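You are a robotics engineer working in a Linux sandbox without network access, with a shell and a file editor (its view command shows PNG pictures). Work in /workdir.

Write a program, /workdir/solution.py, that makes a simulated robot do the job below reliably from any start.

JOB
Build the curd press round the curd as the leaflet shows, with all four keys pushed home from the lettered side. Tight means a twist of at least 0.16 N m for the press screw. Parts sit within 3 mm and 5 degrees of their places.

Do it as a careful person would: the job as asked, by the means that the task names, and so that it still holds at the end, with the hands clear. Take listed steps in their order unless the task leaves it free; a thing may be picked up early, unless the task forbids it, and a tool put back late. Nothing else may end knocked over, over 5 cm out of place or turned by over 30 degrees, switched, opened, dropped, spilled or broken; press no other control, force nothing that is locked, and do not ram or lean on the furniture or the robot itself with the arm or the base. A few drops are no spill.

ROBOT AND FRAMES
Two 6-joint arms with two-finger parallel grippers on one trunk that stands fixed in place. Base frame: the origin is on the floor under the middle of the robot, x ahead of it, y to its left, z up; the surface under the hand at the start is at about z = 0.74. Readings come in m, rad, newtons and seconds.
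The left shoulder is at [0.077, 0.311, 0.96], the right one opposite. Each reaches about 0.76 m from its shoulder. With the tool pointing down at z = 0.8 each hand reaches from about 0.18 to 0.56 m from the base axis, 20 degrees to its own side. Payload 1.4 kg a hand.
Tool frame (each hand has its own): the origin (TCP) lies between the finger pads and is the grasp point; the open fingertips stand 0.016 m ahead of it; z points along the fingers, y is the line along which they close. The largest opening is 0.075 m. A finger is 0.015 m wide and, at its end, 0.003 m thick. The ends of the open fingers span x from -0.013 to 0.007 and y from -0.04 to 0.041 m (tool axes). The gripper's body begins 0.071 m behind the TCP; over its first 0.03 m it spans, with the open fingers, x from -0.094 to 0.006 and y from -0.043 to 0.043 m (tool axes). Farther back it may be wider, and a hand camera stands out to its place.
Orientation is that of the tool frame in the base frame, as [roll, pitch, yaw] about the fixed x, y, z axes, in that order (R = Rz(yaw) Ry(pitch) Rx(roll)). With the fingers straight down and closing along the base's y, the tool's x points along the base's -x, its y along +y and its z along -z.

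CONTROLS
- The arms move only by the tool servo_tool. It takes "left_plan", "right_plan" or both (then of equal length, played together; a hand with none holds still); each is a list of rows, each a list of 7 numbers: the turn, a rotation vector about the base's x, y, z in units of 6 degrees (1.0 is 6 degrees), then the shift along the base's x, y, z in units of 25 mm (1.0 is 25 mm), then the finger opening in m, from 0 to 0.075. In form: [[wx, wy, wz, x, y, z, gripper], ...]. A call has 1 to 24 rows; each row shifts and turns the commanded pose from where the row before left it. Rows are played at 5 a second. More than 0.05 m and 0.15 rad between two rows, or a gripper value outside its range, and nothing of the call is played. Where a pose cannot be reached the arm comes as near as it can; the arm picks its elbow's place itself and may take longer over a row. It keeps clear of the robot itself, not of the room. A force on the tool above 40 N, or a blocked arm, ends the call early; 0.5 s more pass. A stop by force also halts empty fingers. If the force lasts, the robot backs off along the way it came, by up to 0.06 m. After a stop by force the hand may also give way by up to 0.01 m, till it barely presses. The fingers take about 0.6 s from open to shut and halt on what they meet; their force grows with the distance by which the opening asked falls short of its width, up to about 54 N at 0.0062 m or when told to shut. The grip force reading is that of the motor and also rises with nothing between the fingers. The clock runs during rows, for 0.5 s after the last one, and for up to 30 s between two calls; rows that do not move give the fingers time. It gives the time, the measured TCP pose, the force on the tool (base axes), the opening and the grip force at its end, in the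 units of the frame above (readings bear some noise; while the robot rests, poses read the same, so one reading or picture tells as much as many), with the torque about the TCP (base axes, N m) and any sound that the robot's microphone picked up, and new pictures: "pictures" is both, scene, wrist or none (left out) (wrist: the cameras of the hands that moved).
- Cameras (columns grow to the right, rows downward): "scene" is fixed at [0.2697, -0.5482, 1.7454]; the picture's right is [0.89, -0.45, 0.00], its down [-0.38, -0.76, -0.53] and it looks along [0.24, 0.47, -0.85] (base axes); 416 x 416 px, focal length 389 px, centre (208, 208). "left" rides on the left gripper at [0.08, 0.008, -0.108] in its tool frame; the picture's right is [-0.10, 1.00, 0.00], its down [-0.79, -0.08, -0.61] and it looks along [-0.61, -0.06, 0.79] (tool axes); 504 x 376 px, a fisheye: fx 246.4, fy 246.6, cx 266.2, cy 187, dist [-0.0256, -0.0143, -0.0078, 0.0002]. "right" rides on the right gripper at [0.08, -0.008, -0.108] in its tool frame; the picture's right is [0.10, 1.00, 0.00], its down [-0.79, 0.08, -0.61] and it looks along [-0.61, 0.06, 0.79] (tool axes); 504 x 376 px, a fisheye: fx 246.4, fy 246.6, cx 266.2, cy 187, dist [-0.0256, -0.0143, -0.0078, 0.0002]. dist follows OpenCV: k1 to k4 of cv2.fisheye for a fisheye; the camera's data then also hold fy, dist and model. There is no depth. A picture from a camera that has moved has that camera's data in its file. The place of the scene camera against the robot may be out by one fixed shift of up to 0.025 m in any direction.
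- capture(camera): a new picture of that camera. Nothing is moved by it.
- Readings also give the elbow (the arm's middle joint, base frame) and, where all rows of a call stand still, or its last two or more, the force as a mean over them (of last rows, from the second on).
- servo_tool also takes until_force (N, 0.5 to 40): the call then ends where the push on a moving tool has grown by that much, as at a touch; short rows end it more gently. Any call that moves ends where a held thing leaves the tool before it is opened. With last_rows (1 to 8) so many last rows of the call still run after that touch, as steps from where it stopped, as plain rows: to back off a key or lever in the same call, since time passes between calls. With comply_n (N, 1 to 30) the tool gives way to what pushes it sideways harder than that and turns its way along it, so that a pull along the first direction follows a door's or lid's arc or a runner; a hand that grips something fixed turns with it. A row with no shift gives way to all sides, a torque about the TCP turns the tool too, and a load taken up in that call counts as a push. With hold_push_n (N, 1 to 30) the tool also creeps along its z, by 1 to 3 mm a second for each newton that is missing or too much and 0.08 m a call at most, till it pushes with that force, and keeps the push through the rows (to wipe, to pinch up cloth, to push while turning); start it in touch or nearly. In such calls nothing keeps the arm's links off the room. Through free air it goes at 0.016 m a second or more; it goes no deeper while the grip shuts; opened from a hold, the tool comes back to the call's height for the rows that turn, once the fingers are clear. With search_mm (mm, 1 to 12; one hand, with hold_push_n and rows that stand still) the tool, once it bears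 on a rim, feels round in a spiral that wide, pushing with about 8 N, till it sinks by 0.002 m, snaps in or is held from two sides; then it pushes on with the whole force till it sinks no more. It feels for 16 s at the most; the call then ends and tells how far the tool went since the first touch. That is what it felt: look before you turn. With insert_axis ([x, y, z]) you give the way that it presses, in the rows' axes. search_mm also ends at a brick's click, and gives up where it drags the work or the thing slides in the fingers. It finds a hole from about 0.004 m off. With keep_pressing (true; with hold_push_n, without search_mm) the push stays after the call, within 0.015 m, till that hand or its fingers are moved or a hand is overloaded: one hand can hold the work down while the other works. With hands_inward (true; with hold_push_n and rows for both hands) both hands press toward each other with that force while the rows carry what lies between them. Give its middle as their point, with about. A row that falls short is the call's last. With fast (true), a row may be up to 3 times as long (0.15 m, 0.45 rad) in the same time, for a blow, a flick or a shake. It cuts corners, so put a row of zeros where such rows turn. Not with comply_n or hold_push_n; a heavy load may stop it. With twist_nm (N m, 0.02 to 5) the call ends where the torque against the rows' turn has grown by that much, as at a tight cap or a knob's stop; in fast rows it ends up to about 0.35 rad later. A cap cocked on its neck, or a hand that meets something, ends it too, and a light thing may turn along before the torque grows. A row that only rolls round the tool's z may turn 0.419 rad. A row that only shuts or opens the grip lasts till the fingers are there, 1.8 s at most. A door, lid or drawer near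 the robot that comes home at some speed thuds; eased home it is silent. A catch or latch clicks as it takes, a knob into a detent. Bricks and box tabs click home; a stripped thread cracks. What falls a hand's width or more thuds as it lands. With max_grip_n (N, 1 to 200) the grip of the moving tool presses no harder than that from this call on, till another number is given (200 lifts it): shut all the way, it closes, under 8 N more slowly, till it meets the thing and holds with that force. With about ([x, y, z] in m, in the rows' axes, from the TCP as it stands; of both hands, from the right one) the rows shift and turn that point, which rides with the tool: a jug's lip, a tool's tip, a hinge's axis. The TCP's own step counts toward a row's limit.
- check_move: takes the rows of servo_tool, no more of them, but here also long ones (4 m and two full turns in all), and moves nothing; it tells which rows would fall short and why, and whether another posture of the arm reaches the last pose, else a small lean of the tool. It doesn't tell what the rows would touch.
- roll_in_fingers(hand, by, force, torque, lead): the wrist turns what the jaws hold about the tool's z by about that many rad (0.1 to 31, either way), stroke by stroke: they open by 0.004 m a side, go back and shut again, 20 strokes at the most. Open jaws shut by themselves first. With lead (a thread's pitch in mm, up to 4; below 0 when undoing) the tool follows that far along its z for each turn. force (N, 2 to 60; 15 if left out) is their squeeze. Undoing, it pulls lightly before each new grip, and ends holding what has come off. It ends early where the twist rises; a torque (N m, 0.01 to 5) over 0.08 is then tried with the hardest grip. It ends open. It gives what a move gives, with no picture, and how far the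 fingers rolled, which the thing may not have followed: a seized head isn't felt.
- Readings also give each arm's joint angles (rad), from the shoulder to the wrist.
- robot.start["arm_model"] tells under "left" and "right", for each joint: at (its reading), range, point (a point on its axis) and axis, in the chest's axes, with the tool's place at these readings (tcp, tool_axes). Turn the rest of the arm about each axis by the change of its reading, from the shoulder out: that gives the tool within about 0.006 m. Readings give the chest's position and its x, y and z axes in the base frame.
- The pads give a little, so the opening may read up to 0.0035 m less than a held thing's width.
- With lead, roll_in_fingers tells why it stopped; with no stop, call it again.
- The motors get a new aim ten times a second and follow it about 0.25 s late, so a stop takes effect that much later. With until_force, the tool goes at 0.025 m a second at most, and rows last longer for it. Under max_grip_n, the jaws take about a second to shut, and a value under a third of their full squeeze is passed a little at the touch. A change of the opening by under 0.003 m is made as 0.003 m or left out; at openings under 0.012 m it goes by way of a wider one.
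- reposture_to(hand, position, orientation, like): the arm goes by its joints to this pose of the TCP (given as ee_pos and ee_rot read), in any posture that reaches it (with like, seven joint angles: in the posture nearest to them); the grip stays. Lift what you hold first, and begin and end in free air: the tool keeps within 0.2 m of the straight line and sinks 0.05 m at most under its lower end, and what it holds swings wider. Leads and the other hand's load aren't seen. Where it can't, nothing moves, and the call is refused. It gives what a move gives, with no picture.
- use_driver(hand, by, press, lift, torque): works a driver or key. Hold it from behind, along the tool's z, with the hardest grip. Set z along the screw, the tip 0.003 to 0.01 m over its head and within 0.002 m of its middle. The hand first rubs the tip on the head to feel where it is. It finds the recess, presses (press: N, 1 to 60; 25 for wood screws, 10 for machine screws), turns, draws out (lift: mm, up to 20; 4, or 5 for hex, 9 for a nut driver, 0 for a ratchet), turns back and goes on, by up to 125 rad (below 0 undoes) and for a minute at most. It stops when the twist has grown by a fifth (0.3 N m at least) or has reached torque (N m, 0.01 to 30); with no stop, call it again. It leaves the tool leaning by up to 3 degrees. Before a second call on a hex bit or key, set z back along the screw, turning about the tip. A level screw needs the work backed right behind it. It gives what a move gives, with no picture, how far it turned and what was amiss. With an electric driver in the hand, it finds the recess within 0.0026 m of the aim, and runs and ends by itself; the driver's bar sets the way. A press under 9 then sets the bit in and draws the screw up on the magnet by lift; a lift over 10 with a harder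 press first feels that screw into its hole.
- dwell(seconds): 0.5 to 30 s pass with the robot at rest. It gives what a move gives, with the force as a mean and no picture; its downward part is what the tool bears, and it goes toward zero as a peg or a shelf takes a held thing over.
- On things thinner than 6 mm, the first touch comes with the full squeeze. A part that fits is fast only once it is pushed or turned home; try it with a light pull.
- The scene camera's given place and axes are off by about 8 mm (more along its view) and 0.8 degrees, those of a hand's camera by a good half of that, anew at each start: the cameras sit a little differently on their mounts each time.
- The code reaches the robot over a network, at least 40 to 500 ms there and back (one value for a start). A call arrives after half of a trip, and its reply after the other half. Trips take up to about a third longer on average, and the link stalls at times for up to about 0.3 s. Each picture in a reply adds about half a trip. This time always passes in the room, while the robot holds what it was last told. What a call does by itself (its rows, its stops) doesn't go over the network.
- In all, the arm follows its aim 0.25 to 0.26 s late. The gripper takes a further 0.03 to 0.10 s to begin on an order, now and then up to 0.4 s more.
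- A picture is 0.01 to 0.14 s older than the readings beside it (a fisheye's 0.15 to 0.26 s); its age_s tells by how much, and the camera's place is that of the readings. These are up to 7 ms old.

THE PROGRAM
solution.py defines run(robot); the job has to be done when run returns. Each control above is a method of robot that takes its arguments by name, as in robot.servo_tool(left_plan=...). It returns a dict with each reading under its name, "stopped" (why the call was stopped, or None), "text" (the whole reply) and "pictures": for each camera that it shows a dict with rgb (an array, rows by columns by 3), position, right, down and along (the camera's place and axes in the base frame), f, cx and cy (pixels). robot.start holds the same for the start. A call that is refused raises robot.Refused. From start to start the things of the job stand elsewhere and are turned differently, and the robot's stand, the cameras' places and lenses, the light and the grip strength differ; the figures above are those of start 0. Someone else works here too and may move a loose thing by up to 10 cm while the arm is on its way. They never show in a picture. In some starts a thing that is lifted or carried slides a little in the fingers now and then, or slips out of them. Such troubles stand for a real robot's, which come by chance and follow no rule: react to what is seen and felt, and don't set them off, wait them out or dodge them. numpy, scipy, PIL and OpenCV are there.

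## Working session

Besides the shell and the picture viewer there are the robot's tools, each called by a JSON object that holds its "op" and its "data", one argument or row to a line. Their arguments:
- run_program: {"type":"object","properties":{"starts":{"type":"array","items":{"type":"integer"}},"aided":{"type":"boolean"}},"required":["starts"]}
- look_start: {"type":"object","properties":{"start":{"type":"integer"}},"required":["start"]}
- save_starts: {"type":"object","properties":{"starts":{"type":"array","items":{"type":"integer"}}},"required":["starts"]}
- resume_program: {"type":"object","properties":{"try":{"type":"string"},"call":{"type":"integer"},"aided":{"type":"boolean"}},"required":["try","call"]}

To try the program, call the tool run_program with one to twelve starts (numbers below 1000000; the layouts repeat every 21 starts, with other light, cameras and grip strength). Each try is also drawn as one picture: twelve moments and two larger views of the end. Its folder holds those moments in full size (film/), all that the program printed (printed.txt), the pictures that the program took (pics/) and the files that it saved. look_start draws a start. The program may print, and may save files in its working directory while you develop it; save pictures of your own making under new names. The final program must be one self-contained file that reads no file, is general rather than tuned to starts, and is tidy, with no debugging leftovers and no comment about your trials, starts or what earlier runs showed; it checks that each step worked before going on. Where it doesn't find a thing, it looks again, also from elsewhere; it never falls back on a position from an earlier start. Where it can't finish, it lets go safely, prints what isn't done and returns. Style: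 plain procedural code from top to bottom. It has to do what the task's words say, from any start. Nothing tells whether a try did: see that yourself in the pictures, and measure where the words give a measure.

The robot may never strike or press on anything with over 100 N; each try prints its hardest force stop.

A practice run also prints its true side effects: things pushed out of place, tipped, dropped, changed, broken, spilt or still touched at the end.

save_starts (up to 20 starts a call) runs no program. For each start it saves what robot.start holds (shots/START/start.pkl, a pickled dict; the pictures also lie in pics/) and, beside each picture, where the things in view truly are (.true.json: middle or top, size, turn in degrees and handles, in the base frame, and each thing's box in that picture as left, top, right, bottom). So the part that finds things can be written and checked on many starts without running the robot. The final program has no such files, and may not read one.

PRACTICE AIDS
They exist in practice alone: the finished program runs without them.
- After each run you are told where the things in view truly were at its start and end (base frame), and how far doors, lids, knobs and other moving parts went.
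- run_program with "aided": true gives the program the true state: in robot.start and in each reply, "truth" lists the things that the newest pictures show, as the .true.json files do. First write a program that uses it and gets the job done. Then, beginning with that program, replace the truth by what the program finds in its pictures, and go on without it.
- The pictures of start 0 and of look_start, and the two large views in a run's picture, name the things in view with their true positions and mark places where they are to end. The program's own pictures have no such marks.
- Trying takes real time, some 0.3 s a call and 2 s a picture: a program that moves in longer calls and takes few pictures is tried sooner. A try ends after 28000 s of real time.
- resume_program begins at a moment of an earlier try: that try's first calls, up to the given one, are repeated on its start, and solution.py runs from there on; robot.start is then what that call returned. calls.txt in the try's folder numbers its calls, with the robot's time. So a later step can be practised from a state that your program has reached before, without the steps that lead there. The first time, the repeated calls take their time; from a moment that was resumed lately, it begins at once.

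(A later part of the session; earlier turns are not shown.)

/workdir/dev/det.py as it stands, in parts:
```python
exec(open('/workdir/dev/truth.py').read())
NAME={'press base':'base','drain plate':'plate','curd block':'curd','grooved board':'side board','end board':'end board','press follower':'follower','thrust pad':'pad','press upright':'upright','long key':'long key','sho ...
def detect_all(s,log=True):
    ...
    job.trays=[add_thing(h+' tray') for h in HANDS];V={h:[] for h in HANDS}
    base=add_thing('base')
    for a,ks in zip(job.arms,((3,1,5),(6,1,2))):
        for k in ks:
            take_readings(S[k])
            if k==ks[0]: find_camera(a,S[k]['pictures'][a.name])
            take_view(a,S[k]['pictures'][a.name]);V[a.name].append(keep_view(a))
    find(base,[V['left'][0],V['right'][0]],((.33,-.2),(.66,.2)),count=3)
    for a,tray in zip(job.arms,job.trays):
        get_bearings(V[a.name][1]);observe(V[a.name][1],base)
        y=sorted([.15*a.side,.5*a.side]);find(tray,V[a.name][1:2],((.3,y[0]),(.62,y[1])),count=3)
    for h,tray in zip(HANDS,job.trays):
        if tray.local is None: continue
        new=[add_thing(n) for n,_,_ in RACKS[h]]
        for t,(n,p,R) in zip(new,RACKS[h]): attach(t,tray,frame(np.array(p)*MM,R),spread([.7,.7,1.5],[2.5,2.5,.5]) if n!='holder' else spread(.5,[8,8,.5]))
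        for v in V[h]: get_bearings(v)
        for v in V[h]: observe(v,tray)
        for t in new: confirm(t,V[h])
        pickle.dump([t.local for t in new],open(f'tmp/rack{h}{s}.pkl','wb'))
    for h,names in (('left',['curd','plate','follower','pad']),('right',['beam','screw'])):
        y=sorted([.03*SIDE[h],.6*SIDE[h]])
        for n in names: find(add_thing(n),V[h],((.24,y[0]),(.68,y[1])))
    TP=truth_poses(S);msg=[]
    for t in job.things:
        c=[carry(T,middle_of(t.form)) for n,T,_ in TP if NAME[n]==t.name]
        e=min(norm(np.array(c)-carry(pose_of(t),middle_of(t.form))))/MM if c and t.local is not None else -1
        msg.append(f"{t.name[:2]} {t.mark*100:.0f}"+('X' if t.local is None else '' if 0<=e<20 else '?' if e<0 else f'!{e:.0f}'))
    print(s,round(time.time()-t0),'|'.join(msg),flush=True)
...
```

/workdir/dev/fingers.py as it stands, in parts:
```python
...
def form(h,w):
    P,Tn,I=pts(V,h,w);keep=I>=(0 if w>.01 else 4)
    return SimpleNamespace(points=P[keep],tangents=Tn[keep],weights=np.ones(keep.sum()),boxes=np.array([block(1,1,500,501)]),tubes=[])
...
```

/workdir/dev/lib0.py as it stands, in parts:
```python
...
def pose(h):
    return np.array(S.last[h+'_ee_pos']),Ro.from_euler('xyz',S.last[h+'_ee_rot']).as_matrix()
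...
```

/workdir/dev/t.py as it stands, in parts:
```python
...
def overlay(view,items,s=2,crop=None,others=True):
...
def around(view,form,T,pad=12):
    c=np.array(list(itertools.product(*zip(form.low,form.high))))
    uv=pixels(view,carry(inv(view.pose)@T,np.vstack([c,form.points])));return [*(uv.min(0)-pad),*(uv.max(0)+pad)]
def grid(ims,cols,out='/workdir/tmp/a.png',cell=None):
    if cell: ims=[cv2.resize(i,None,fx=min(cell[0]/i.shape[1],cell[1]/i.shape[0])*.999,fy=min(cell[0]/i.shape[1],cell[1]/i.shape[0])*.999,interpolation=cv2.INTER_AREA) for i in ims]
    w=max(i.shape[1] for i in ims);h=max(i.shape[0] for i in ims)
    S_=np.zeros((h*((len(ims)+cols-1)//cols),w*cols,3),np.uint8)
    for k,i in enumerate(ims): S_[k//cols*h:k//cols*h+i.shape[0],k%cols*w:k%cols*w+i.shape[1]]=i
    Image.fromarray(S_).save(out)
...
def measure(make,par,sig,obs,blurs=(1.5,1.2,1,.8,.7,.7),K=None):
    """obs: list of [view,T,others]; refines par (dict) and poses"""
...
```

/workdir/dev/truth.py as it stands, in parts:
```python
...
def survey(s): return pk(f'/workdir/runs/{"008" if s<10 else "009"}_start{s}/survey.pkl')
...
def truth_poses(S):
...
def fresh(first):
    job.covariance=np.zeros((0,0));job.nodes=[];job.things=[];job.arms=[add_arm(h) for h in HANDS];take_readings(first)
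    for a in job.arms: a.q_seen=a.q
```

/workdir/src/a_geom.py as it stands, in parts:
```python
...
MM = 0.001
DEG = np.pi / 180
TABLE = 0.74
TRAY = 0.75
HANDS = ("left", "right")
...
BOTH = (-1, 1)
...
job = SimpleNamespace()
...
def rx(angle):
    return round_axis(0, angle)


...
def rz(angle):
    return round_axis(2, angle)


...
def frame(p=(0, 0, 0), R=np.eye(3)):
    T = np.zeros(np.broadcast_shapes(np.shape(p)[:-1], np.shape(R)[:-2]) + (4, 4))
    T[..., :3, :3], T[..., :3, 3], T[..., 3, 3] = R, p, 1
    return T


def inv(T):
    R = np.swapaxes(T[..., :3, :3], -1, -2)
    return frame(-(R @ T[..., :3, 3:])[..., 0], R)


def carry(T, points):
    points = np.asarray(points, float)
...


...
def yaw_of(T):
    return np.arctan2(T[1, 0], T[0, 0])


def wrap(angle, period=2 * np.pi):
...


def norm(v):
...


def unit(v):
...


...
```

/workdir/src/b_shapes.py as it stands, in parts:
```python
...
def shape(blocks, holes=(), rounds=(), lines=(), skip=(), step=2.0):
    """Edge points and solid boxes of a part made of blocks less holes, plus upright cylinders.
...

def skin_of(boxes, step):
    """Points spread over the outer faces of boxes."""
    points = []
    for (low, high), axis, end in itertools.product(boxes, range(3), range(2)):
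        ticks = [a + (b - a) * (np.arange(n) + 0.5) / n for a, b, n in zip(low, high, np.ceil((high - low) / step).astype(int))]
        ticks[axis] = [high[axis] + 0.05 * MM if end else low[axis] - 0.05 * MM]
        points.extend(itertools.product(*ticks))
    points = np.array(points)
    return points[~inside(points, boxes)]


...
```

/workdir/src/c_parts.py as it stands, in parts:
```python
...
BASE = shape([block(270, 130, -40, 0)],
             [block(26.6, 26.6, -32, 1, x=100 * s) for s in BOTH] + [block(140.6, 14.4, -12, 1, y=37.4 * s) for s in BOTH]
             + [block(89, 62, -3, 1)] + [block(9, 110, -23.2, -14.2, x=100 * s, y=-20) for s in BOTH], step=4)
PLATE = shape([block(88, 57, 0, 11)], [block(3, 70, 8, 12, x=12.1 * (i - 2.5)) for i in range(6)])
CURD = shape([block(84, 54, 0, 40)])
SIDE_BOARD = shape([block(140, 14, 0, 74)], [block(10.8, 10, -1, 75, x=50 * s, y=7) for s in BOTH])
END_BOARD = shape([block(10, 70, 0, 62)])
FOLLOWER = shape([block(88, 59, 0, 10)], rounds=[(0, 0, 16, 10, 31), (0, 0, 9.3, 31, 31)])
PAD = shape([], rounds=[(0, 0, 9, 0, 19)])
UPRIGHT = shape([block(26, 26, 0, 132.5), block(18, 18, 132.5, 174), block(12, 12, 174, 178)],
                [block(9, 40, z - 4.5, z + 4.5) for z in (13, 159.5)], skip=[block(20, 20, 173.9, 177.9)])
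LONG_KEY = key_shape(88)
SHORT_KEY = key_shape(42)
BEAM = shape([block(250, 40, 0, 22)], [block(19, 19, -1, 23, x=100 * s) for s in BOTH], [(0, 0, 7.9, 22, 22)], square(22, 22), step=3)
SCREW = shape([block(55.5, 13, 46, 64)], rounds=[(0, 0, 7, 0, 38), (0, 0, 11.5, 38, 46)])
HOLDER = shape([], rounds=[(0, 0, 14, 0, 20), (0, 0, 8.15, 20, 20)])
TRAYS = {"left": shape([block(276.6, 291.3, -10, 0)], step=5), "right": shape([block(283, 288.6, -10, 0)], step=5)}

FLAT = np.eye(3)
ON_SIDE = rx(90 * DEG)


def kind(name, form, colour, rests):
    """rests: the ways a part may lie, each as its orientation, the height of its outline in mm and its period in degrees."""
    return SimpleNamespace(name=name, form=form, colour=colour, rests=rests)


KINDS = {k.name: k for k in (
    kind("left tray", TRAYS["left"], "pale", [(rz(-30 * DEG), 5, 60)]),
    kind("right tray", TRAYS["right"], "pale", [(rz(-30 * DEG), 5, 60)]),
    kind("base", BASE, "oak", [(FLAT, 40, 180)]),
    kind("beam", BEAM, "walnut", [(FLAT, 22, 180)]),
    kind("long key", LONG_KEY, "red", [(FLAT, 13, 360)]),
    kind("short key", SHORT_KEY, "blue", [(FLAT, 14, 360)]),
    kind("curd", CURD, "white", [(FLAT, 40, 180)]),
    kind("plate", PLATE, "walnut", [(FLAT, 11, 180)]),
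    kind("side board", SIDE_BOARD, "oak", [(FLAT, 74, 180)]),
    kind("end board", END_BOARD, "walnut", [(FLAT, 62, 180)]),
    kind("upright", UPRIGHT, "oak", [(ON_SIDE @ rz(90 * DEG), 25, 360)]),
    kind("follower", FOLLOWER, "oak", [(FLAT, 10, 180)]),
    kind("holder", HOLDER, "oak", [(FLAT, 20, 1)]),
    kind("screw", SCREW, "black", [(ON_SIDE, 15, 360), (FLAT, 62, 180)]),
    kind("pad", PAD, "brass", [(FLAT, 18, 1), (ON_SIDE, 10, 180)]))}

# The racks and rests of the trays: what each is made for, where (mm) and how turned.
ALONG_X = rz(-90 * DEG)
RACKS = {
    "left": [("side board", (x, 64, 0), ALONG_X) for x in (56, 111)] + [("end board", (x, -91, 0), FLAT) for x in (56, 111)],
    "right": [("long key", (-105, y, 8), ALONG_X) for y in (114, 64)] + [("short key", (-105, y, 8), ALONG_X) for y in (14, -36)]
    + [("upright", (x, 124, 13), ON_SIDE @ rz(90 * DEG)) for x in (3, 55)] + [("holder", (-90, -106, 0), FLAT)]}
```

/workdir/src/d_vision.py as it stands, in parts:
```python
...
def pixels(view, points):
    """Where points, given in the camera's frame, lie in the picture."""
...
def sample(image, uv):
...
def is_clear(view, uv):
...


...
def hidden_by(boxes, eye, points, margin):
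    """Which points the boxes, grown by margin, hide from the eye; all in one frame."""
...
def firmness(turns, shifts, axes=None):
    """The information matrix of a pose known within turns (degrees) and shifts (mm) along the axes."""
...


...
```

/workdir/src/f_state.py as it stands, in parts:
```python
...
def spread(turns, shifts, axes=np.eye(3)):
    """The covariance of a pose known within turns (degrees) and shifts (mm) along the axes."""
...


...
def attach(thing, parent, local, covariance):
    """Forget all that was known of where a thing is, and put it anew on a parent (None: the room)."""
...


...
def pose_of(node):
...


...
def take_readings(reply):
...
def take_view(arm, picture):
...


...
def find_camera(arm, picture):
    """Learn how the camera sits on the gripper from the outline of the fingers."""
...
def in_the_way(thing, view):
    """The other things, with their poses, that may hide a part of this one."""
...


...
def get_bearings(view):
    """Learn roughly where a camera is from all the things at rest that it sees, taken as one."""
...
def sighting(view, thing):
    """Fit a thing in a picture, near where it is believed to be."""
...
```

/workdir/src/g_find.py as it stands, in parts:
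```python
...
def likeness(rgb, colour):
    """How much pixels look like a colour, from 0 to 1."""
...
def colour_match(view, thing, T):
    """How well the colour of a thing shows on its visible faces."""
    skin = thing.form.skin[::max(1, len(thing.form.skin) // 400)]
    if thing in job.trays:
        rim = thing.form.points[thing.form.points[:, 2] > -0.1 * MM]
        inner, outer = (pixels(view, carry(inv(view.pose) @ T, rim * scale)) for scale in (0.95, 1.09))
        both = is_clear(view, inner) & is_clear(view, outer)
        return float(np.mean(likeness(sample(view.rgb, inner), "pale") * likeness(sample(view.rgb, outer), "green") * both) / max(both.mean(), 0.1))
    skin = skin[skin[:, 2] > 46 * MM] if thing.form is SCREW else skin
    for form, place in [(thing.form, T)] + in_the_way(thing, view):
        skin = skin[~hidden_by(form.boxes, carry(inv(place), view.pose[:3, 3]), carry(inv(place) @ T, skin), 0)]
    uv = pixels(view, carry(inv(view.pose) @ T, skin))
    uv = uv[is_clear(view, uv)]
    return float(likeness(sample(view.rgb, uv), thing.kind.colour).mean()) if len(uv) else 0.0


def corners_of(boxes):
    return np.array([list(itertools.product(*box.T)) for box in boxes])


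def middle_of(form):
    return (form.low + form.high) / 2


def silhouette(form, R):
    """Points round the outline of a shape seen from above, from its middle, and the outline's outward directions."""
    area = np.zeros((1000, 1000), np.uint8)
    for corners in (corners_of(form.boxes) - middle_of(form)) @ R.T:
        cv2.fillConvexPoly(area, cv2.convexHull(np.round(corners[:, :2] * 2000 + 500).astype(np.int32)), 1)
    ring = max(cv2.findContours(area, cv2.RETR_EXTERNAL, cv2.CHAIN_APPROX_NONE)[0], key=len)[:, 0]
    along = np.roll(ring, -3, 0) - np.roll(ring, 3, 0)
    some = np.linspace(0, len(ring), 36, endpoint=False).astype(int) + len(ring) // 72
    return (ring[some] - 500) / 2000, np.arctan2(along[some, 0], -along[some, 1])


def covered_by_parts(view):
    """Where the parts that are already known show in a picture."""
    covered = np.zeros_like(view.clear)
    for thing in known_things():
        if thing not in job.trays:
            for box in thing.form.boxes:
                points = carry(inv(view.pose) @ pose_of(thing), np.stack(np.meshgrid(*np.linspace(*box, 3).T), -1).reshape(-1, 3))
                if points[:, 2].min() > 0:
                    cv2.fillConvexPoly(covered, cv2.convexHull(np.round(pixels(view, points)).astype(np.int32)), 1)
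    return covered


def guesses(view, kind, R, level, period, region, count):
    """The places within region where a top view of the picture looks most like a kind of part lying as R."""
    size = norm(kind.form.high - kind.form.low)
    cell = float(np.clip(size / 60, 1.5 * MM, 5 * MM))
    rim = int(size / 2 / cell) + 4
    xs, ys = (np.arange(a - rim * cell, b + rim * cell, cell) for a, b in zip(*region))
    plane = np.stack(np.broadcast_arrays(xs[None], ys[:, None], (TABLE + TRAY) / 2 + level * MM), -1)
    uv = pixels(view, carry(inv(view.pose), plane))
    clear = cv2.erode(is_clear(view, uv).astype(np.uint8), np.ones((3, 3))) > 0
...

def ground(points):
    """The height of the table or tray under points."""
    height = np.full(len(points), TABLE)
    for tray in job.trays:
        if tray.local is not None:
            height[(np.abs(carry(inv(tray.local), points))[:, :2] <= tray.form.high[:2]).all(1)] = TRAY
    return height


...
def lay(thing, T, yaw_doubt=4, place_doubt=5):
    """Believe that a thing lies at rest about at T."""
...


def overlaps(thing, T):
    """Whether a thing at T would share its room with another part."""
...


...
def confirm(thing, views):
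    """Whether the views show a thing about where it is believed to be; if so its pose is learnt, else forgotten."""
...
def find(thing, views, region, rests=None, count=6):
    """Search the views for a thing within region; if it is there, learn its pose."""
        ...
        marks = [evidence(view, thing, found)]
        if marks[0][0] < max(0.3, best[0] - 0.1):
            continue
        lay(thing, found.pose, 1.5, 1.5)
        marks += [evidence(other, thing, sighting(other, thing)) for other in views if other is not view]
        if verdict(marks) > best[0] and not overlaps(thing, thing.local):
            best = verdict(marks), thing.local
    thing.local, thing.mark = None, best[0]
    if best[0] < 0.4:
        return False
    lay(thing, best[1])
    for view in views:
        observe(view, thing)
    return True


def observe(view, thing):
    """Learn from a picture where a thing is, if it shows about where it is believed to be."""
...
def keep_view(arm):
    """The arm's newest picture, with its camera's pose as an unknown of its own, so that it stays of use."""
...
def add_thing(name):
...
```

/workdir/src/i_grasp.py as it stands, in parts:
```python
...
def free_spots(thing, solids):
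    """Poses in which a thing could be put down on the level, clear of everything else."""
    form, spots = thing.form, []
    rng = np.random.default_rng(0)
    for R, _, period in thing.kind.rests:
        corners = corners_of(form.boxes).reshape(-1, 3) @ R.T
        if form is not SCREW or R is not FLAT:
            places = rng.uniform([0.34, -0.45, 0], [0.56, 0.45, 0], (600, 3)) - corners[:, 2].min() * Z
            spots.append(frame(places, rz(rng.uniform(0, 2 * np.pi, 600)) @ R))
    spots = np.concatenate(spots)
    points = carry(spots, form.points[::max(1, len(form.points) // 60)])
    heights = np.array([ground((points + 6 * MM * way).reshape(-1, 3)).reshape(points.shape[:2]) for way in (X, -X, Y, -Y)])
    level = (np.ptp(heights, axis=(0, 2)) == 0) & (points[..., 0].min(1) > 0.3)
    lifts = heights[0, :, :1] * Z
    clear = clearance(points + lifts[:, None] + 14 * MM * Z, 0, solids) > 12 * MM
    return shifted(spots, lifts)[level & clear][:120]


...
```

View /workdir/tmp/b.png

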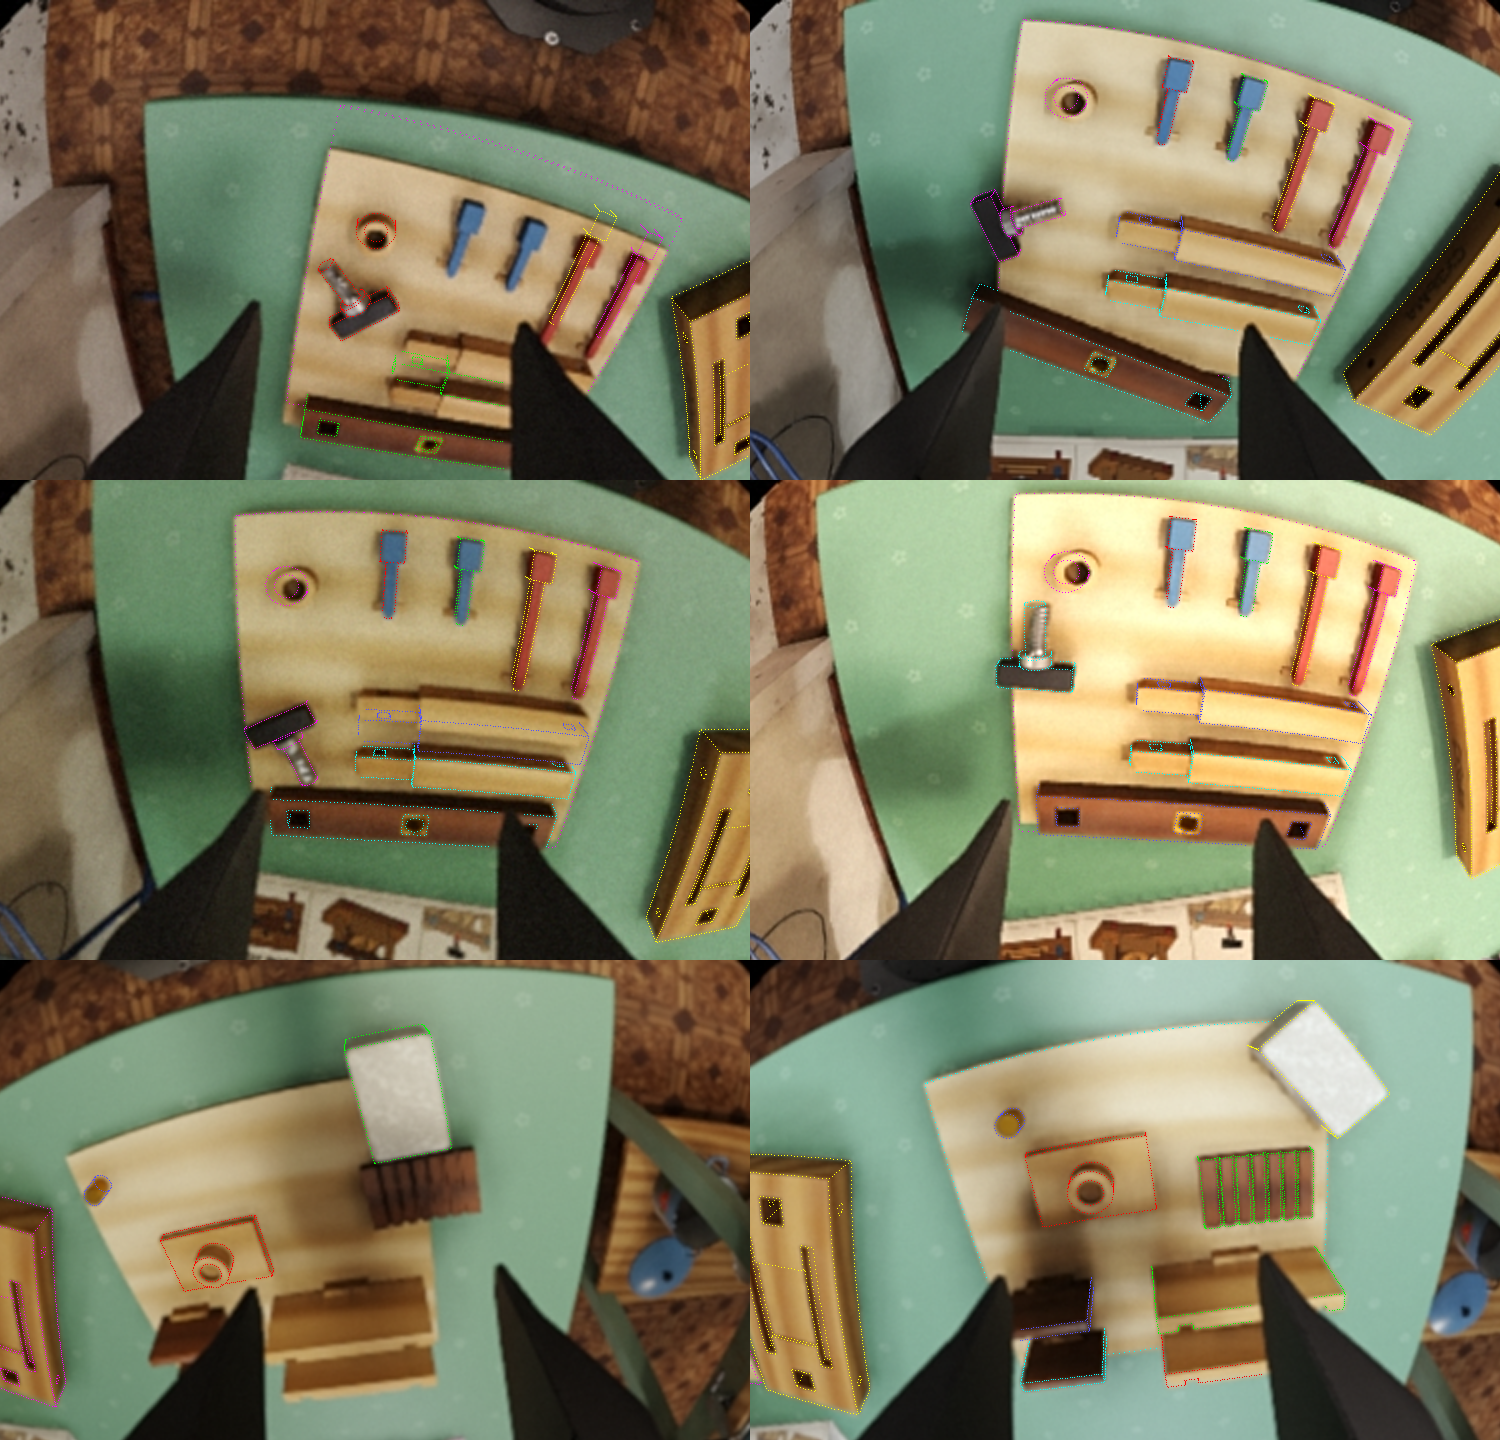

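```bash
cd /workdir; cat > dev/x4.py <<'E'
exec(open('/workdir/dev/det.py').read().split("if __name__")[0])
import types
obs=[];rel=[]
for s in (1,5,8,14,3):
    V=detect_all(s);v=V['right'][1];tray=job.trays[1]
    h=[t for t in job.things if t.name=='holder'][0]
    obs.append([v,pose_of(h),[]]);rel.append(pose_of(tray))
    print(h.local[:3,3]/MM)
mk=lambda r,ri,H:shape([],rounds=[(0,0,r,0,H),(0,0,ri,H,H)])
par=measure(mk,dict(r=14,ri=8.15,H=20),dict(r=2,ri=2,H=2),obs,K=firmness(.1,[10,10,.1]))
for o,T in zip(obs,rel): print(carry(inv(T),o[1][:3,3])/MM)
grid([overlay(v,[(mk(**par),T)],8,around(v,HOLDER,T,8)) for v,T,_ in obs],5)
E
python3 dev/x4.py
```

```text
1 29 le 48|ri 62|ba 78|si 75|si 65|en 67|en 66|lo 71|lo 73|sh 58|sh 56|up 72|up 60|ho 64?|cu 59|pl 68|fo 56|pa 0X|be 73|sc 54?
[-87.389 -98.989  -0.108]
5 30 le 59|ri 65|ba 75|si 80|si 70|en 68|en 68|lo 63|lo 64|sh 62|sh 65|up 70|up 60|ho 77?|cu 61|pl 58|fo 69|pa 61|be 70|sc 61?
[-85.546 -98.544  -0.015]
8 27 le 53|ri 65|ba 76|si 71|si 74|en 63|en 67|lo 63|lo 66|sh 68|sh 60|up 73|up 66|ho 65?|cu 67|pl 49|fo 49|pa 61|be 78|sc 57?
[-87.263 -99.033  -0.029]
14 22 le 61|ri 58|ba 77|si 78|si 68|en 62|en 67|lo 77|lo 63|sh 57|sh 57|up 70|up 58|ho 61?|cu 62|pl 51|fo 55|pa 56|be 66|sc 62?
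[-88.399 -99.385  -0.088]
3 21 le 42|ri 51|ba 76|si 74|si 68|en 65|en 69|lo 70|lo 65|sh 60|sh 64|up 64|up 60|ho 61?|cu 61|pl 58|fo 62|pa 70|be 74|sc 59?
[-87.592 -97.623  -0.059]
{'r': (13.89, 0.14), 'ri': (7.72, 0.17), 'H': (19.57, 1.08)}
[-87.393 -98.914  -0.112]
[-85.436 -98.657  -0.007]
[-87.195 -99.057  -0.024]
[-88.209 -99.387  -0.094]
[-87.37  -97.668  -0.062]
```

View /workdir/tmp/a.png

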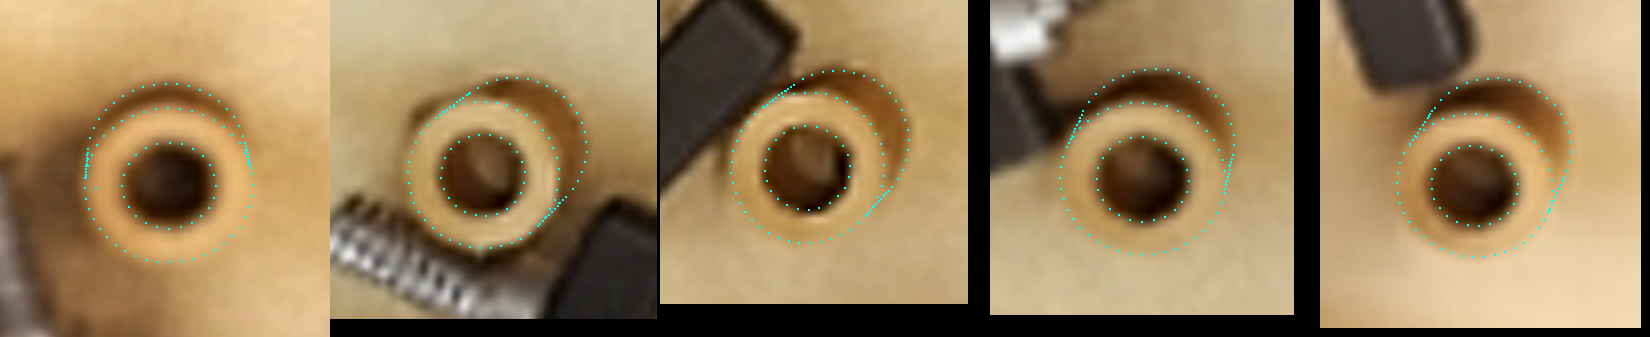

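```bash
cd /workdir; python3 - <<'E'
s=open('src/c_parts.py').read()
a=s.index('FLAT = np.eye(3)')
s=s[:a]+'''FLAT = np.eye(3)
ON_SIDE = rx(90 * DEG)
ALONG_X = rz(-90 * DEG)


def kind(form, colour, *rests):
    """rests: the ways a part may lie, each as its orientation, the heights of its outlines in mm and its period in degrees."""
    return SimpleNamespace(form=form, colour=colour, rests=rests)


KINDS = {
    "left tray": kind(TRAYS["left"], "pale", (rz(-30 * DEG), [5], 60)),
    "right tray": kind(TRAYS["right"], "pale", (rz(-30 * DEG), [5], 60)),
    "base": kind(BASE, "oak", (FLAT, [40], 180)),
    "beam": kind(BEAM, "walnut", (FLAT, [21], 180)),
    "long key": kind(LONG_KEY, "red", (FLAT, [11], 360)),
    "short key": kind(SHORT_KEY, "blue", (FLAT, [11], 360)),
    "curd": kind(CURD, "white", (FLAT, [39], 180)),
    "plate": kind(PLATE, "walnut", (FLAT, [10], 180)),
    "side board": kind(SIDE_BOARD, "oak", (FLAT, [73], 360)),
    "end board": kind(END_BOARD, "walnut", (FLAT, [61], 180)),
    "upright": kind(UPRIGHT, "oak", (ON_SIDE @ rz(90 * DEG), [21], 360)),
    "follower": kind(FOLLOWER, "oak", (FLAT, [9, 30], 180)),
    "holder": kind(HOLDER, "oak", (FLAT, [19], 1)),
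    "screw": kind(SCREW, "black", (ON_SIDE, [11], 360), (FLAT, [62], 180)),
    "pad": kind(PAD, "brass", (FLAT, [18], 1), (ON_SIDE, [9], 180))}

# The racks and rests of the trays: what each is made for, where (mm) and how turned.
RACKS = {
    "left": [(name, (x, y, 0), R) for name, y, R in (("side board", 65, ALONG_X), ("end board", -90.5, FLAT)) for x in (56.3, 111.3)],
    "right": [("long key", (-108, y, 8), ALONG_X) for y in (114.6, 64.6)] + [("short key", (-108, y, 8), ALONG_X) for y in (14.6, -35.4)]
    + [("upright", (x, 124.4, 13), ON_SIDE @ rz(90 * DEG)) for x in (0, 52)] + [("holder", (-87.4, -98.8, 0), FLAT)]}
'''
s=s.replace("CURD = shape","PLATE.weights[(np.abs(PLATE.points[:, :2]) < np.array([43, 28]) * MM).all(1)] *= 0.3\nCURD = shape").replace("(0, 0, 8.15, 20, 20)","(0, 0, 7.8, 20, 20)")
open('src/c_parts.py','w').write(s)

s=open('src/b_shapes.py').read()
s=s.replace('''def skin_of(''','''def corners_of(boxes):
    return np.array([list(itertools.product(*box.T)) for box in boxes])


def middle_of(form):
    return (form.low + form.high) / 2


def laden(form, loads):
    """A shape together with others that stand square on it."""
    parts = [(form, np.eye(4))] + loads
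    return SimpleNamespace(**{
        **vars(form), "points": np.vstack([carry(T, part.points) for part, T in parts]),
        "tangents": np.vstack([part.tangents @ T[:3, :3].T for part, T in parts]), "weights": np.concatenate([part.weights for part, _ in parts]),
        "boxes": np.sort(np.concatenate([carry(T, part.boxes) for part, T in parts]), 1)})


def skin_of(''')
open('src/b_shapes.py','w').write(s)

s=open('src/g_find.py').read()
a=s.index('def corners_of');b=s.index('def covered_by_parts');c=s.index('def guesses');d=s.index('def ground')
s=s[:a]+'''def silhouette(form, R, level):
    """Points round the outline, seen from above, of what reaches up to level, from the shape's middle; and their outward directions."""
    area = np.zeros((1000, 1000), np.uint8)
    boxes = (corners_of(form.boxes) - middle_of(form)) @ R.T
    for corners in boxes[boxes[..., 2].max(1) - boxes[..., 2].min() >= level * MM]:
        cv2.fillConvexPoly(area, cv2.convexHull(np.round(corners[:, :2] * 2000 + 500).astype(np.int32)), 1)
    ring = max(cv2.findContours(area, cv2.RETR_EXTERNAL, cv2.CHAIN_APPROX_NONE)[0], key=len)[:, 0]
    along = np.roll(ring, -3, 0) - np.roll(ring, 3, 0)
    some = np.linspace(0, len(ring), 36, endpoint=False).astype(int) + len(ring) // 72
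    return (ring[some] - 500) / 2000, np.arctan2(along[some, 0], -along[some, 1])


'''+s[b:c]+'''def top_view(view, plane, cell, colour):
    """For a grid of points on a level: how much an edge shows there in each of twelve directions, and how much a colour."""
    uv = pixels(view, carry(inv(view.pose), plane))
    clear = (cv2.erode(is_clear(view, uv).astype(np.uint8), np.ones((3, 3))) > 0) & (sample(view.taken, uv) == 0)
    rgb = sample(cv2.GaussianBlur(view.rgb, (0, 0), max(0.5, 0.3 * cell / MM)), uv).astype(np.float32)
    channels = cv2.transform(rgb, MIX)
    channels /= cv2.GaussianBlur(channels[..., 0], (0, 0), 2.0)[..., None] + 40
    du, dv = (cv2.Scharr(channels, -1, *order, scale=1 / 32) for order in ((1, 0), (0, 1)))
    cosine, sine = (du * du - dv * dv).sum(-1), (2 * du * dv).sum(-1)
    strength = np.hypot(cosine, sine) + (0.6 * EDGE_FLOOR) ** 2
    edges = [np.maximum(cosine * float(np.cos(2 * a)) + sine * float(np.sin(2 * a)), 0) / strength for a in np.arange(12) * np.pi / 12]
    return [np.where(clear, cv2.blur(edge ** 3, (3, 3)), 0.2) for edge in edges], np.where(clear, likeness(rgb, colour), 0.3)


def guesses(view, kind, R, levels, period, region, count):
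    """The places within region where a top view of the picture looks most like a kind of part lying as R."""
    size = norm(kind.form.high - kind.form.low)
    cell = float(np.clip(size / 60, 1.5 * MM, 5 * MM))
    rim = int(size / 2 / cell) + 4
    xs, ys = (np.arange(a - rim * cell, b + rim * cell, cell) for a, b in zip(*region))
    yaws = np.arange(0, period, np.clip(4 * cell / size / DEG, 3, 10)) * DEG
    merit = np.zeros((len(yaws), (len(ys) - 2 * rim) // 2, (len(xs) - 2 * rim) // 2), np.float32)

    def at(image, offset):
        j, i = rim + np.round(offset).astype(int)
        return image[i::2, j::2][:merit.shape[1], :merit.shape[2]]

    for level in levels:
        plane = np.stack(np.broadcast_arrays(xs[None], ys[:, None], (TABLE + TRAY) / 2 + level * MM), -1)
        edges, colour = top_view(view, plane, cell, kind.colour)
        points, outward = silhouette(kind.form, R, level)
        for total, yaw in zip(merit, yaws):
            for point, a in zip(points @ rz(yaw)[:2, :2].T / cell, outward + yaw):
                step = 2 * np.array([np.cos(a), np.sin(a)])
                total += at(edges[round(a / np.pi * 12) % 12], point) + 0.6 * at(colour, point - step) - 0.4 * at(colour, point + step)
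    found = []
    for _ in range(count):
        k, i, j = np.unravel_index(merit.argmax(), merit.shape)
        point = plane[rim + 2 * i, rim + 2 * j]
        sight = point - view.pose[:3, 3]
        point = point + sight / sight[2] * (ground(point[None])[0] - (TABLE + TRAY) / 2) * (size < 0.28)
        found.append((merit[k, i, j] / len(levels), frame(point, rz(yaws[k]) @ R) @ frame(-middle_of(kind.form))))
        merit[np.abs(wrap(yaws - yaws[k], period * DEG)) < 20 * DEG, max(0, i - 2):i + 3, max(0, j - 2):j + 3] = 0
    return found


'''+s[d:]
s=s.replace("rim = thing.form.points[thing.form.points[:, 2] > -0.1 * MM]","rim = thing.kind.form.points[thing.kind.form.points[:, 2] > -0.1 * MM]")
s=s.replace("    if best[0] < 0.4:\n        return False\n    lay(thing, best[1])","    if best[0] < 0.37:\n        return False\n    lay(thing, best[1], 2, 2)")
s+='''

def find_tray(arm, tray, views):
    """Find a tray by its outline and its racked parts together, and then each of these parts in its rack."""
    racks = [(name, frame(np.array(place) * MM, R)) for name, place, R in RACKS[arm.name]]
    tray.form = laden(tray.kind.form, [(KINDS[name].form, T) for name, T in racks])
    found = find(tray, views[:1], side_region(arm, 0.3, 0.62, 0.15, 0.5))
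    for view in views * found:
        get_bearings(view)
        observe(view, tray)
    tray.form = tray.kind.form
    if found:
        parts = [add_thing(name) for name, _ in racks]
        for part, (_, T) in zip(parts, racks):
            attach(part, tray, T, spread([0.6, 0.6, 0.8], [1.2, 1.2, 0.4]))
        for part in parts:
            confirm(part, views)
    return found


def side_region(arm, near=0.24, far=0.68, inner=0.0, outer=0.6):
    return (near, min(inner * arm.side, outer * arm.side)), (far, max(inner * arm.side, outer * arm.side))
'''
open('src/g_find.py','w').write(s)
s=open('dev/det.py').read()
a=s.index("    for a,tray in zip(job.arms,job.trays)");b=s.index("    for h,names in")
s=s[:a]+'''    for a,tray in zip(job.arms,job.trays):
        v=V[a.name];get_bearings(v[1]);observe(v[1],base)
        find_tray(a,tray,[v[1],v[0],v[2]])
'''+s[b:]
s=s.replace("0<=e<20","0<=e<25")
open('dev/det.py','w').write(s)
E
sed -i 's/for R, _, period in thing.kind.rests/for R, _, _ in thing.kind.rests/' src/i_grasp.py
python3 dev/det.py 0 1 2 3 4 5 6 7 8 9 > tmp/o1.txt 2>&1 & python3 dev/det.py 10 11 12 13 14 15 16 17 18 19 > tmp/o2.txt 2>&1; wait; cat tmp/o1.txt tmp/o2.txt
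```

```text
0 25 le 55|ri 62|ba 72|si 72|si 68|en 61|en 63|lo 66|lo 64|sh 63|sh 68|up 70|up 65|ho 57?|cu 57|pl 49|fo 55|pa 69|be 79|sc 54?
1 20 le 53|ri 51|ba 78|si 73|si 65|en 68|en 66|lo 72|lo 79|sh 59|sh 57|up 73|up 61|ho 68?|cu 59|pl 72|fo 61|pa 0X|be 74|sc 53?
2 26 le 50|ri 57|ba 76|si 80|si 73|en 66|en 67|lo 72|lo 76|sh 64|sh 58|up 62|up 65|ho 55?|cu 67|pl 66|fo 70|pa 58|be 71|sc 53?
3 25 le 48|ri 55|ba 76|si 74|si 68|en 66|en 69|lo 76|lo 70|sh 60|sh 64|up 67|up 61|ho 62?|cu 61|pl 63|fo 63|pa 66|be 75|sc 59?
4 23 le 52|ri 61|ba 78|si 75|si 69|en 63|en 66|lo 73|lo 61|sh 64|sh 67|up 69|up 64|ho 55?|cu 68|pl 76|fo 56|pa 57|be 76|sc 59?
5 23 le 58|ri 63|ba 75|si 80|si 70|en 68|en 68|lo 63|lo 64|sh 61|sh 65|up 70|up 60|ho 77?|cu 62|pl 0X|fo 69|pa 59|be 69|sc 61?
6 29 le 43|ri 58|ba 71|si 65|si 67|en 63|en 66|lo 73|lo 78|sh 64|sh 58|up 62|up 64|ho 52?|cu 65|pl 65|fo 56|pa 64|be 72|sc 62
7 28 le 53|ri 49|ba 74|si 65|si 63|en 55|en 59|lo 65|lo 65|sh 58|sh 64|up 63|up 69|ho 59?|cu 60|pl 64|fo 59|pa 34X|be 82|sc 57?
8 28 le 60|ri 58|ba 76|si 71|si 73|en 64|en 66|lo 63|lo 66|sh 68|sh 60|up 73|up 66|ho 65?|cu 67|pl 48|fo 49|pa 61|be 79|sc 53?
9 28 le 52|ri 58|ba 71|si 78|si 70|en 67|en 68|lo 60|lo 60|sh 61|sh 60|up 65|up 53|ho 51?|cu 48|pl 74|fo 62|pa 58|be 70|sc 54?
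10 26 le 52|ri 51|ba 72|si 76|si 68|en 65|en 59|lo 60|lo 62|sh 60|sh 63|up 66|up 62|ho 62?|cu 58|pl 62!210|fo 56|pa 58|be 73|sc 62?
11 20 le 58|ri 58|ba 71|si 80|si 71|en 67|en 68|lo 73|lo 62|sh 63|sh 63|up 68|up 62|ho 27X|cu 61|pl 72|fo 55|pa 0X|be 73|sc 55
12 26 le 62|ri 55|ba 76|si 72|si 75|en 59|en 60|lo 65|lo 62|sh 62|sh 66|up 65|up 65|ho 59?|cu 59|pl 59|fo 38|pa 75|be 76|sc 46?
13 24 le 61|ri 57|ba 75|si 74|si 71|en 61|en 66|lo 66|lo 66|sh 62|sh 67|up 69|up 70|ho 66?|cu 58|pl 48|fo 62|pa 65|be 80|sc 50?
14 25 le 61|ri 58|ba 77|si 78|si 68|en 62|en 67|lo 78|lo 64|sh 59|sh 59|up 71|up 59|ho 63?|cu 62|pl 64|fo 55|pa 57|be 69|sc 64?
15 21 le 55|ri 55|ba 69|si 78|si 70|en 64|en 66|lo 63|lo 68|sh 64|sh 55|up 74|up 67|ho 64?|cu 59|pl 61|fo 62|pa 57|be 77|sc 55?
16 29 le 53|ri 55|ba 72|si 70|si 69|en 62|en 64|lo 66|lo 63|sh 65|sh 70|up 57|up 57|ho 64?|cu 51|pl 49|fo 47|pa 58|be 78|sc 60?
17 28 le 47|ri 62|ba 72|si 70|si 68|en 66|en 57|lo 71|lo 70|sh 67|sh 61|up 72|up 56|ho 75?|cu 72|pl 0X|fo 52|pa 54|be 72|sc 57?
18 27 le 49|ri 53|ba 72|si 71|si 60|en 69|en 59|lo 69|lo 77|sh 59|sh 58|up 67|up 59|ho 51?|cu 58|pl 56|fo 55|pa 61|be 75|sc 59?
19 26 le 55|ri 59|ba 76|si 73|si 74|en 61|en 68|lo 65|lo 72|sh 63|sh 61|up 58|up 64|ho 59?|cu 45|pl 48|fo 63|pa 63|be 81|sc 60?
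```

```bash
cd /workdir; cat > dev/x4.py <<'E'
exec(open('/workdir/dev/det.py').read().split("if __name__")[0])
ims=[]
for s in (5,17,10):
    V=detect_all(s);t=[t for t in job.things if t.name=='plate'][0];t.local=None
    T0=[T for n,T,_ in truth_poses(survey(s)) if n=='drain plate'][0]
    v=V['left'][1];v.taken=covered_by_parts(v)
    for m,T in guesses(v,t.kind,*t.kind.rests[0],side_region(job.arms[0]),6):
        lay(t,T);f=sighting(v,t);print(round(m,1),((T-T0)[:3,3]/MM).round(),round(wrap(yaw_of(T)-yaw_of(T0),np.pi)/DEG),overlaps(t,t.local),round(f.score,2),round(f.strain),round(colour_match(v,t,f.pose),2))
    c=around(v,PLATE,T0,30)
    ims+=[overlay(v,[(PLATE,T0)],4,c)];v.rgb=np.repeat((255*likeness(v.rgb,'walnut')).astype(np.uint8)[...,None],3,-1);ims+=[overlay(v,[],4,c)]
grid(ims,6,cell=(300,300))
E
python3 dev/x4.py
```

```text
5 27 le 58|ri 63|ba 75|si 80|si 70|en 68|en 68|lo 63|lo 64|sh 61|sh 65|up 70|up 60|ho 77?|cu 62|pl 0X|fo 69|pa 59|be 69|sc 61?
32.0 [-52. 285.  -5.] -73 False 0.25 4 0.32
31.6 [-45. 185.  -5.] 19 False 0.14 5 0.18
30.5 [-170.    3.   -5.] -73 False 0.21 7 0.05
30.3 [-170.  -86.   -5.] -77 False 0.3 18 0.32
30.0 [-170. -161.   -5.] -73 False 0.19 8 0.18
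29.9 [-166. -321.   -5.] -73 False 0.18 6 0.0
17 25 le 47|ri 62|ba 72|si 70|si 68|en 66|en 57|lo 71|lo 70|sh 67|sh 61|up 72|up 56|ho 75?|cu 72|pl 0X|fo 52|pa 54|be 72|sc 57?
34.6 [-10. 134.  -5.] -7 False 0.09 2 0.15
33.8 [  1. 134.  -5.] -3 False 0.09 2 0.15
33.5 [ 11. 134.  -5.] -3 False 0.09 1 0.16
32.8 [ 29. 134.  -5.] -7 False 0.1 2 0.16
31.5 [ 40. 134.  -5.] -7 False 0.1 3 0.16
30.9 [ 51. 134.  -5.] -7 False 0.1 6 0.16
10 24 le 52|ri 51|ba 72|si 76|si 68|en 65|en 59|lo 60|lo 62|sh 60|sh 63|up 66|up 62|ho 62?|cu 58|pl 62!210|fo 56|pa 58|be 73|sc 62?
30.9 [-123. -127.   -5.] 74 False 0.23 14 0.2
30.5 [-123. -106.   -5.] 70 False 0.16 4 0.09
29.9 [-197. -102.   -5.] 74 False 0.54 1 0.77
29.8 [-123. -117.   -5.] 70 False 0.19 13 0.16
29.7 [-123. -138.   -5.] 70 False 0.22 15 0.2
29.6 [ 22. -62.   5.] 5 False 0.33 8 0.61
```

View /workdir/tmp/a.png

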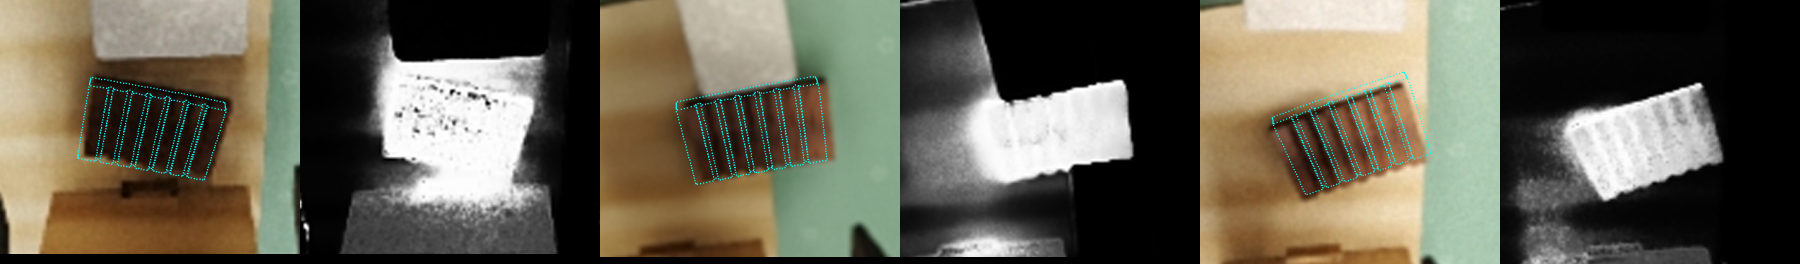

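```bash
cd /workdir; python3 - <<'E'
s=open('src/c_parts.py').read()
s=s.replace('"walnut", (FLAT, [10], 180)','"walnut", (FLAT, [7.9], 180)')
open('src/c_parts.py','w').write(s)
s=open('src/g_find.py').read()
s=s.replace('''def covered_by_parts(view):
    """Where the parts that are already known show in a picture."""
    covered = np.zeros_like(view.clear)
''','''def accounted_for(view):
    """Where a picture shows the room beyond the table, or parts that are already known."""
    covered = np.zeros_like(view.clear)
    green = cv2.morphologyEx((likeness(view.rgb, "green") > 0.7).astype(np.uint8), cv2.MORPH_OPEN, np.ones((5, 5)))
    patches = [p for p in cv2.findContours(green, cv2.RETR_EXTERNAL, cv2.CHAIN_APPROX_SIMPLE)[0] if cv2.contourArea(p) > 2500]
    if patches:
        table = cv2.fillConvexPoly(covered.copy(), cv2.convexHull(np.vstack(patches)), 1)
        covered = 1 - cv2.dilate(table, np.ones((25, 25)))
''').replace("covered_by_parts(view)","accounted_for(view)")
open('src/g_find.py','w').write(s)
E
python3 dev/det.py 0 1 2 3 4 5 6 7 8 9 > tmp/o1.txt 2>&1 & python3 dev/det.py 10 11 12 13 14 15 16 17 18 19 > tmp/o2.txt 2>&1; wait; cat tmp/o1.txt tmp/o2.txt | sed 's/|si.*|ho/ ho/'
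```

```text
0 20 le 55|ri 62|ba 72 ho 57?|cu 57|pl 51|fo 55|pa 69|be 79|sc 54?
1 21 le 53|ri 51|ba 78 ho 68?|cu 59|pl 72|fo 61|pa 0X|be 74|sc 53?
2 21 le 50|ri 57|ba 76 ho 55?|cu 67|pl 66|fo 70|pa 58|be 71|sc 53?
3 24 le 48|ri 55|ba 76 ho 62?|cu 61|pl 64|fo 63|pa 66|be 75|sc 59?
4 33 le 52|ri 61|ba 78 ho 55?|cu 68|pl 76|fo 56|pa 57|be 76|sc 59?
5 36 le 58|ri 63|ba 75 ho 77?|cu 62|pl 66|fo 69|pa 60|be 69|sc 61?
6 35 le 43|ri 58|ba 71 ho 52?|cu 65|pl 64|fo 56|pa 64|be 72|sc 62
7 32 le 53|ri 49|ba 74 ho 59?|cu 60|pl 64|fo 59|pa 34X|be 82|sc 57?
8 33 le 60|ri 58|ba 76 ho 65?|cu 67|pl 52|fo 49|pa 61|be 79|sc 56?
9 31 le 52|ri 58|ba 71 ho 51?|cu 48|pl 74|fo 62|pa 58|be 70|sc 54?
10 21 le 52|ri 51|ba 72 ho 62?|cu 58|pl 54|fo 56|pa 58|be 73|sc 62?
11 20 le 58|ri 58|ba 71 ho 27X|cu 61|pl 72|fo 55|pa 0X|be 73|sc 55
12 20 le 62|ri 55|ba 76 ho 59?|cu 59|pl 60|fo 37|pa 75|be 76|sc 50?
13 21 le 61|ri 57|ba 75 ho 66?|cu 58|pl 53|fo 62|pa 65|be 80|sc 50?
14 32 le 61|ri 58|ba 77 ho 63?|cu 62|pl 64|fo 55|pa 57|be 69|sc 64?
15 35 le 55|ri 55|ba 69 ho 64?|cu 59|pl 64|fo 62|pa 57|be 77|sc 55?
16 33 le 53|ri 55|ba 72 ho 64?|cu 51|pl 63|fo 47|pa 58|be 78|sc 60?
17 33 le 47|ri 62|ba 72 ho 75?|cu 72|pl 43|fo 52|pa 54|be 72|sc 58?
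18 31 le 49|ri 53|ba 72 ho 51?|cu 58|pl 61|fo 55|pa 61|be 75|sc 59?
19 31 le 55|ri 59|ba 76 ho 59?|cu 45|pl 52|fo 63|pa 63|be 81|sc 60?
```

```bash
cd /workdir; cat >> src/g_find.py <<'E'


def keyhole_signs(view, base):
    """For each keyhole that a picture could show, on either side: a vote for the base's lettered side being its -y, and its weight."""
    view.pose, T, votes = pose_of(view.camera), pose_of(base), []
    eye = carry(inv(T), view.pose[:3, 3])
    for end, side in itertools.product(BOTH, BOTH):
        hole = np.array([100 * end, 65 * side, -18.7]) * MM
        patch = hole + np.array([[[x + dx, 0, dz] for dx in (-2, 0, 2) for dz in (-2, 0, 2)] for x in (0, -11, 11)]) * MM
        uv = pixels(view, carry(inv(view.pose) @ T, patch))
        size = 9 * MM * side * unit(eye - hole)[1] / norm(eye - hole) * view.focal[0]
        hidden = any(hidden_by(form.boxes, carry(inv(U), view.pose[:3, 3]), carry(inv(U) @ T, hole[None]), 4 * MM)[0] for form, U in in_the_way(base, view))
        if size > 2.5 and is_clear(view, uv).all() and not hidden:
            light = sample(view.rgb, uv).mean((1, 2)) + 3
            votes.append((-side * np.clip((0.85 - light[0] / light[1:].min()) / 0.15, -1, 1), size - 2))
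    return votes
E
cat > dev/x4.py <<'E'
exec(open('/workdir/dev/det.py').read().split("if __name__")[0])
for s in map(int,sys.argv[1:]):
    S=survey(s);fresh(S[0]);job.trays=[add_thing(h+' tray') for h in HANDS];V={h:[] for h in HANDS};base=add_thing('base')
    for a,ks in zip(job.arms,((3,1),(6,1))):
        for k in ks:
            take_readings(S[k])
            if k==ks[0]: find_camera(a,S[k]['pictures'][a.name])
            take_view(a,S[k]['pictures'][a.name]);V[a.name].append(keep_view(a))
    find(base,[V['left'][0],V['right'][0]],((.33,-.2),(.66,.2)),count=3)
    for h in HANDS: get_bearings(V[h][1]);observe(V[h][1],base)
    T0=[T for n,T,_ in truth_poses(S) if n=='press base'][0];sg=np.sign(T0[:3,0]@base.local[:3,0])
    print(s,round(yaw_of(T0)/DEG),[[(round(float(v*sg),1),round(float(w),1)) for v,w in keyhole_signs(v,base)] for h in HANDS for v in V[h]])
E
python3 dev/x4.py 0 1 2 3 4 5 6 7 8 9 > tmp/o1.txt 2>&1 & python3 dev/x4.py 10 11 12 13 14 15 16 17 18 19 > tmp/o2.txt 2>&1; wait; cat tmp/o1.txt tmp/o2.txt
```

```text
0 -20 [[], [], [(1.0, 0.6)], [(1.0, 0.9), (1.0, 1.4)]]
1 44 [[], [(1.0, 1.2)], [], []]
2 27 [[(1.0, 1.2), (1.0, 1.1)], [(1.0, 1.2), (1.0, 1.2)], [], []]
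3 18 [[(1.0, 0.6)], [(0.9, 1.4)], [], []]
4 -85 [[], [], [(-1.0, 0.5)], []]
5 14 [[(1.0, 1.4), (1.0, 0.5)], [(1.0, 1.3), (1.0, 0.6)], [], []]
6 7 [[(0.7, 0.7)], [(1.0, 1.0)], [], []]
7 32 [[], [(1.0, 1.0), (1.0, 1.1)], [], []]
8 -91 [[], [], [], []]
9 -11 [[], [(1.0, 1.0)], [], [(1.0, 0.7), (1.0, 1.3)]]
10 -15 [[], [], [], [(1.0, 1.4)]]
11 -164 [[(1.0, 1.3), (1.0, 1.2)], [(1.0, 1.3), (1.0, 1.1)], [], []]
12 -165 [[], [(0.7, 1.2)], [], []]
13 103 [[], [], [(1.0, 1.0)], [(1.0, 0.7)]]
14 168 [[], [(1.0, 0.6)], [(1.0, 0.8)], [(1.0, 0.8), (1.0, 1.5)]]
15 6 [[(1.0, 1.3)], [(1.0, 1.1)], [], []]
16 -89 [[], [], [], []]
17 -29 [[], [], [], [(1.0, 1.3)]]
18 37 [[], [(0.9, 1.3)], [], []]
19 22 [[(1.0, 1.1), (1.0, 1.0)], [(1.0, 1.3), (0.9, 1.2)], [], []]
```

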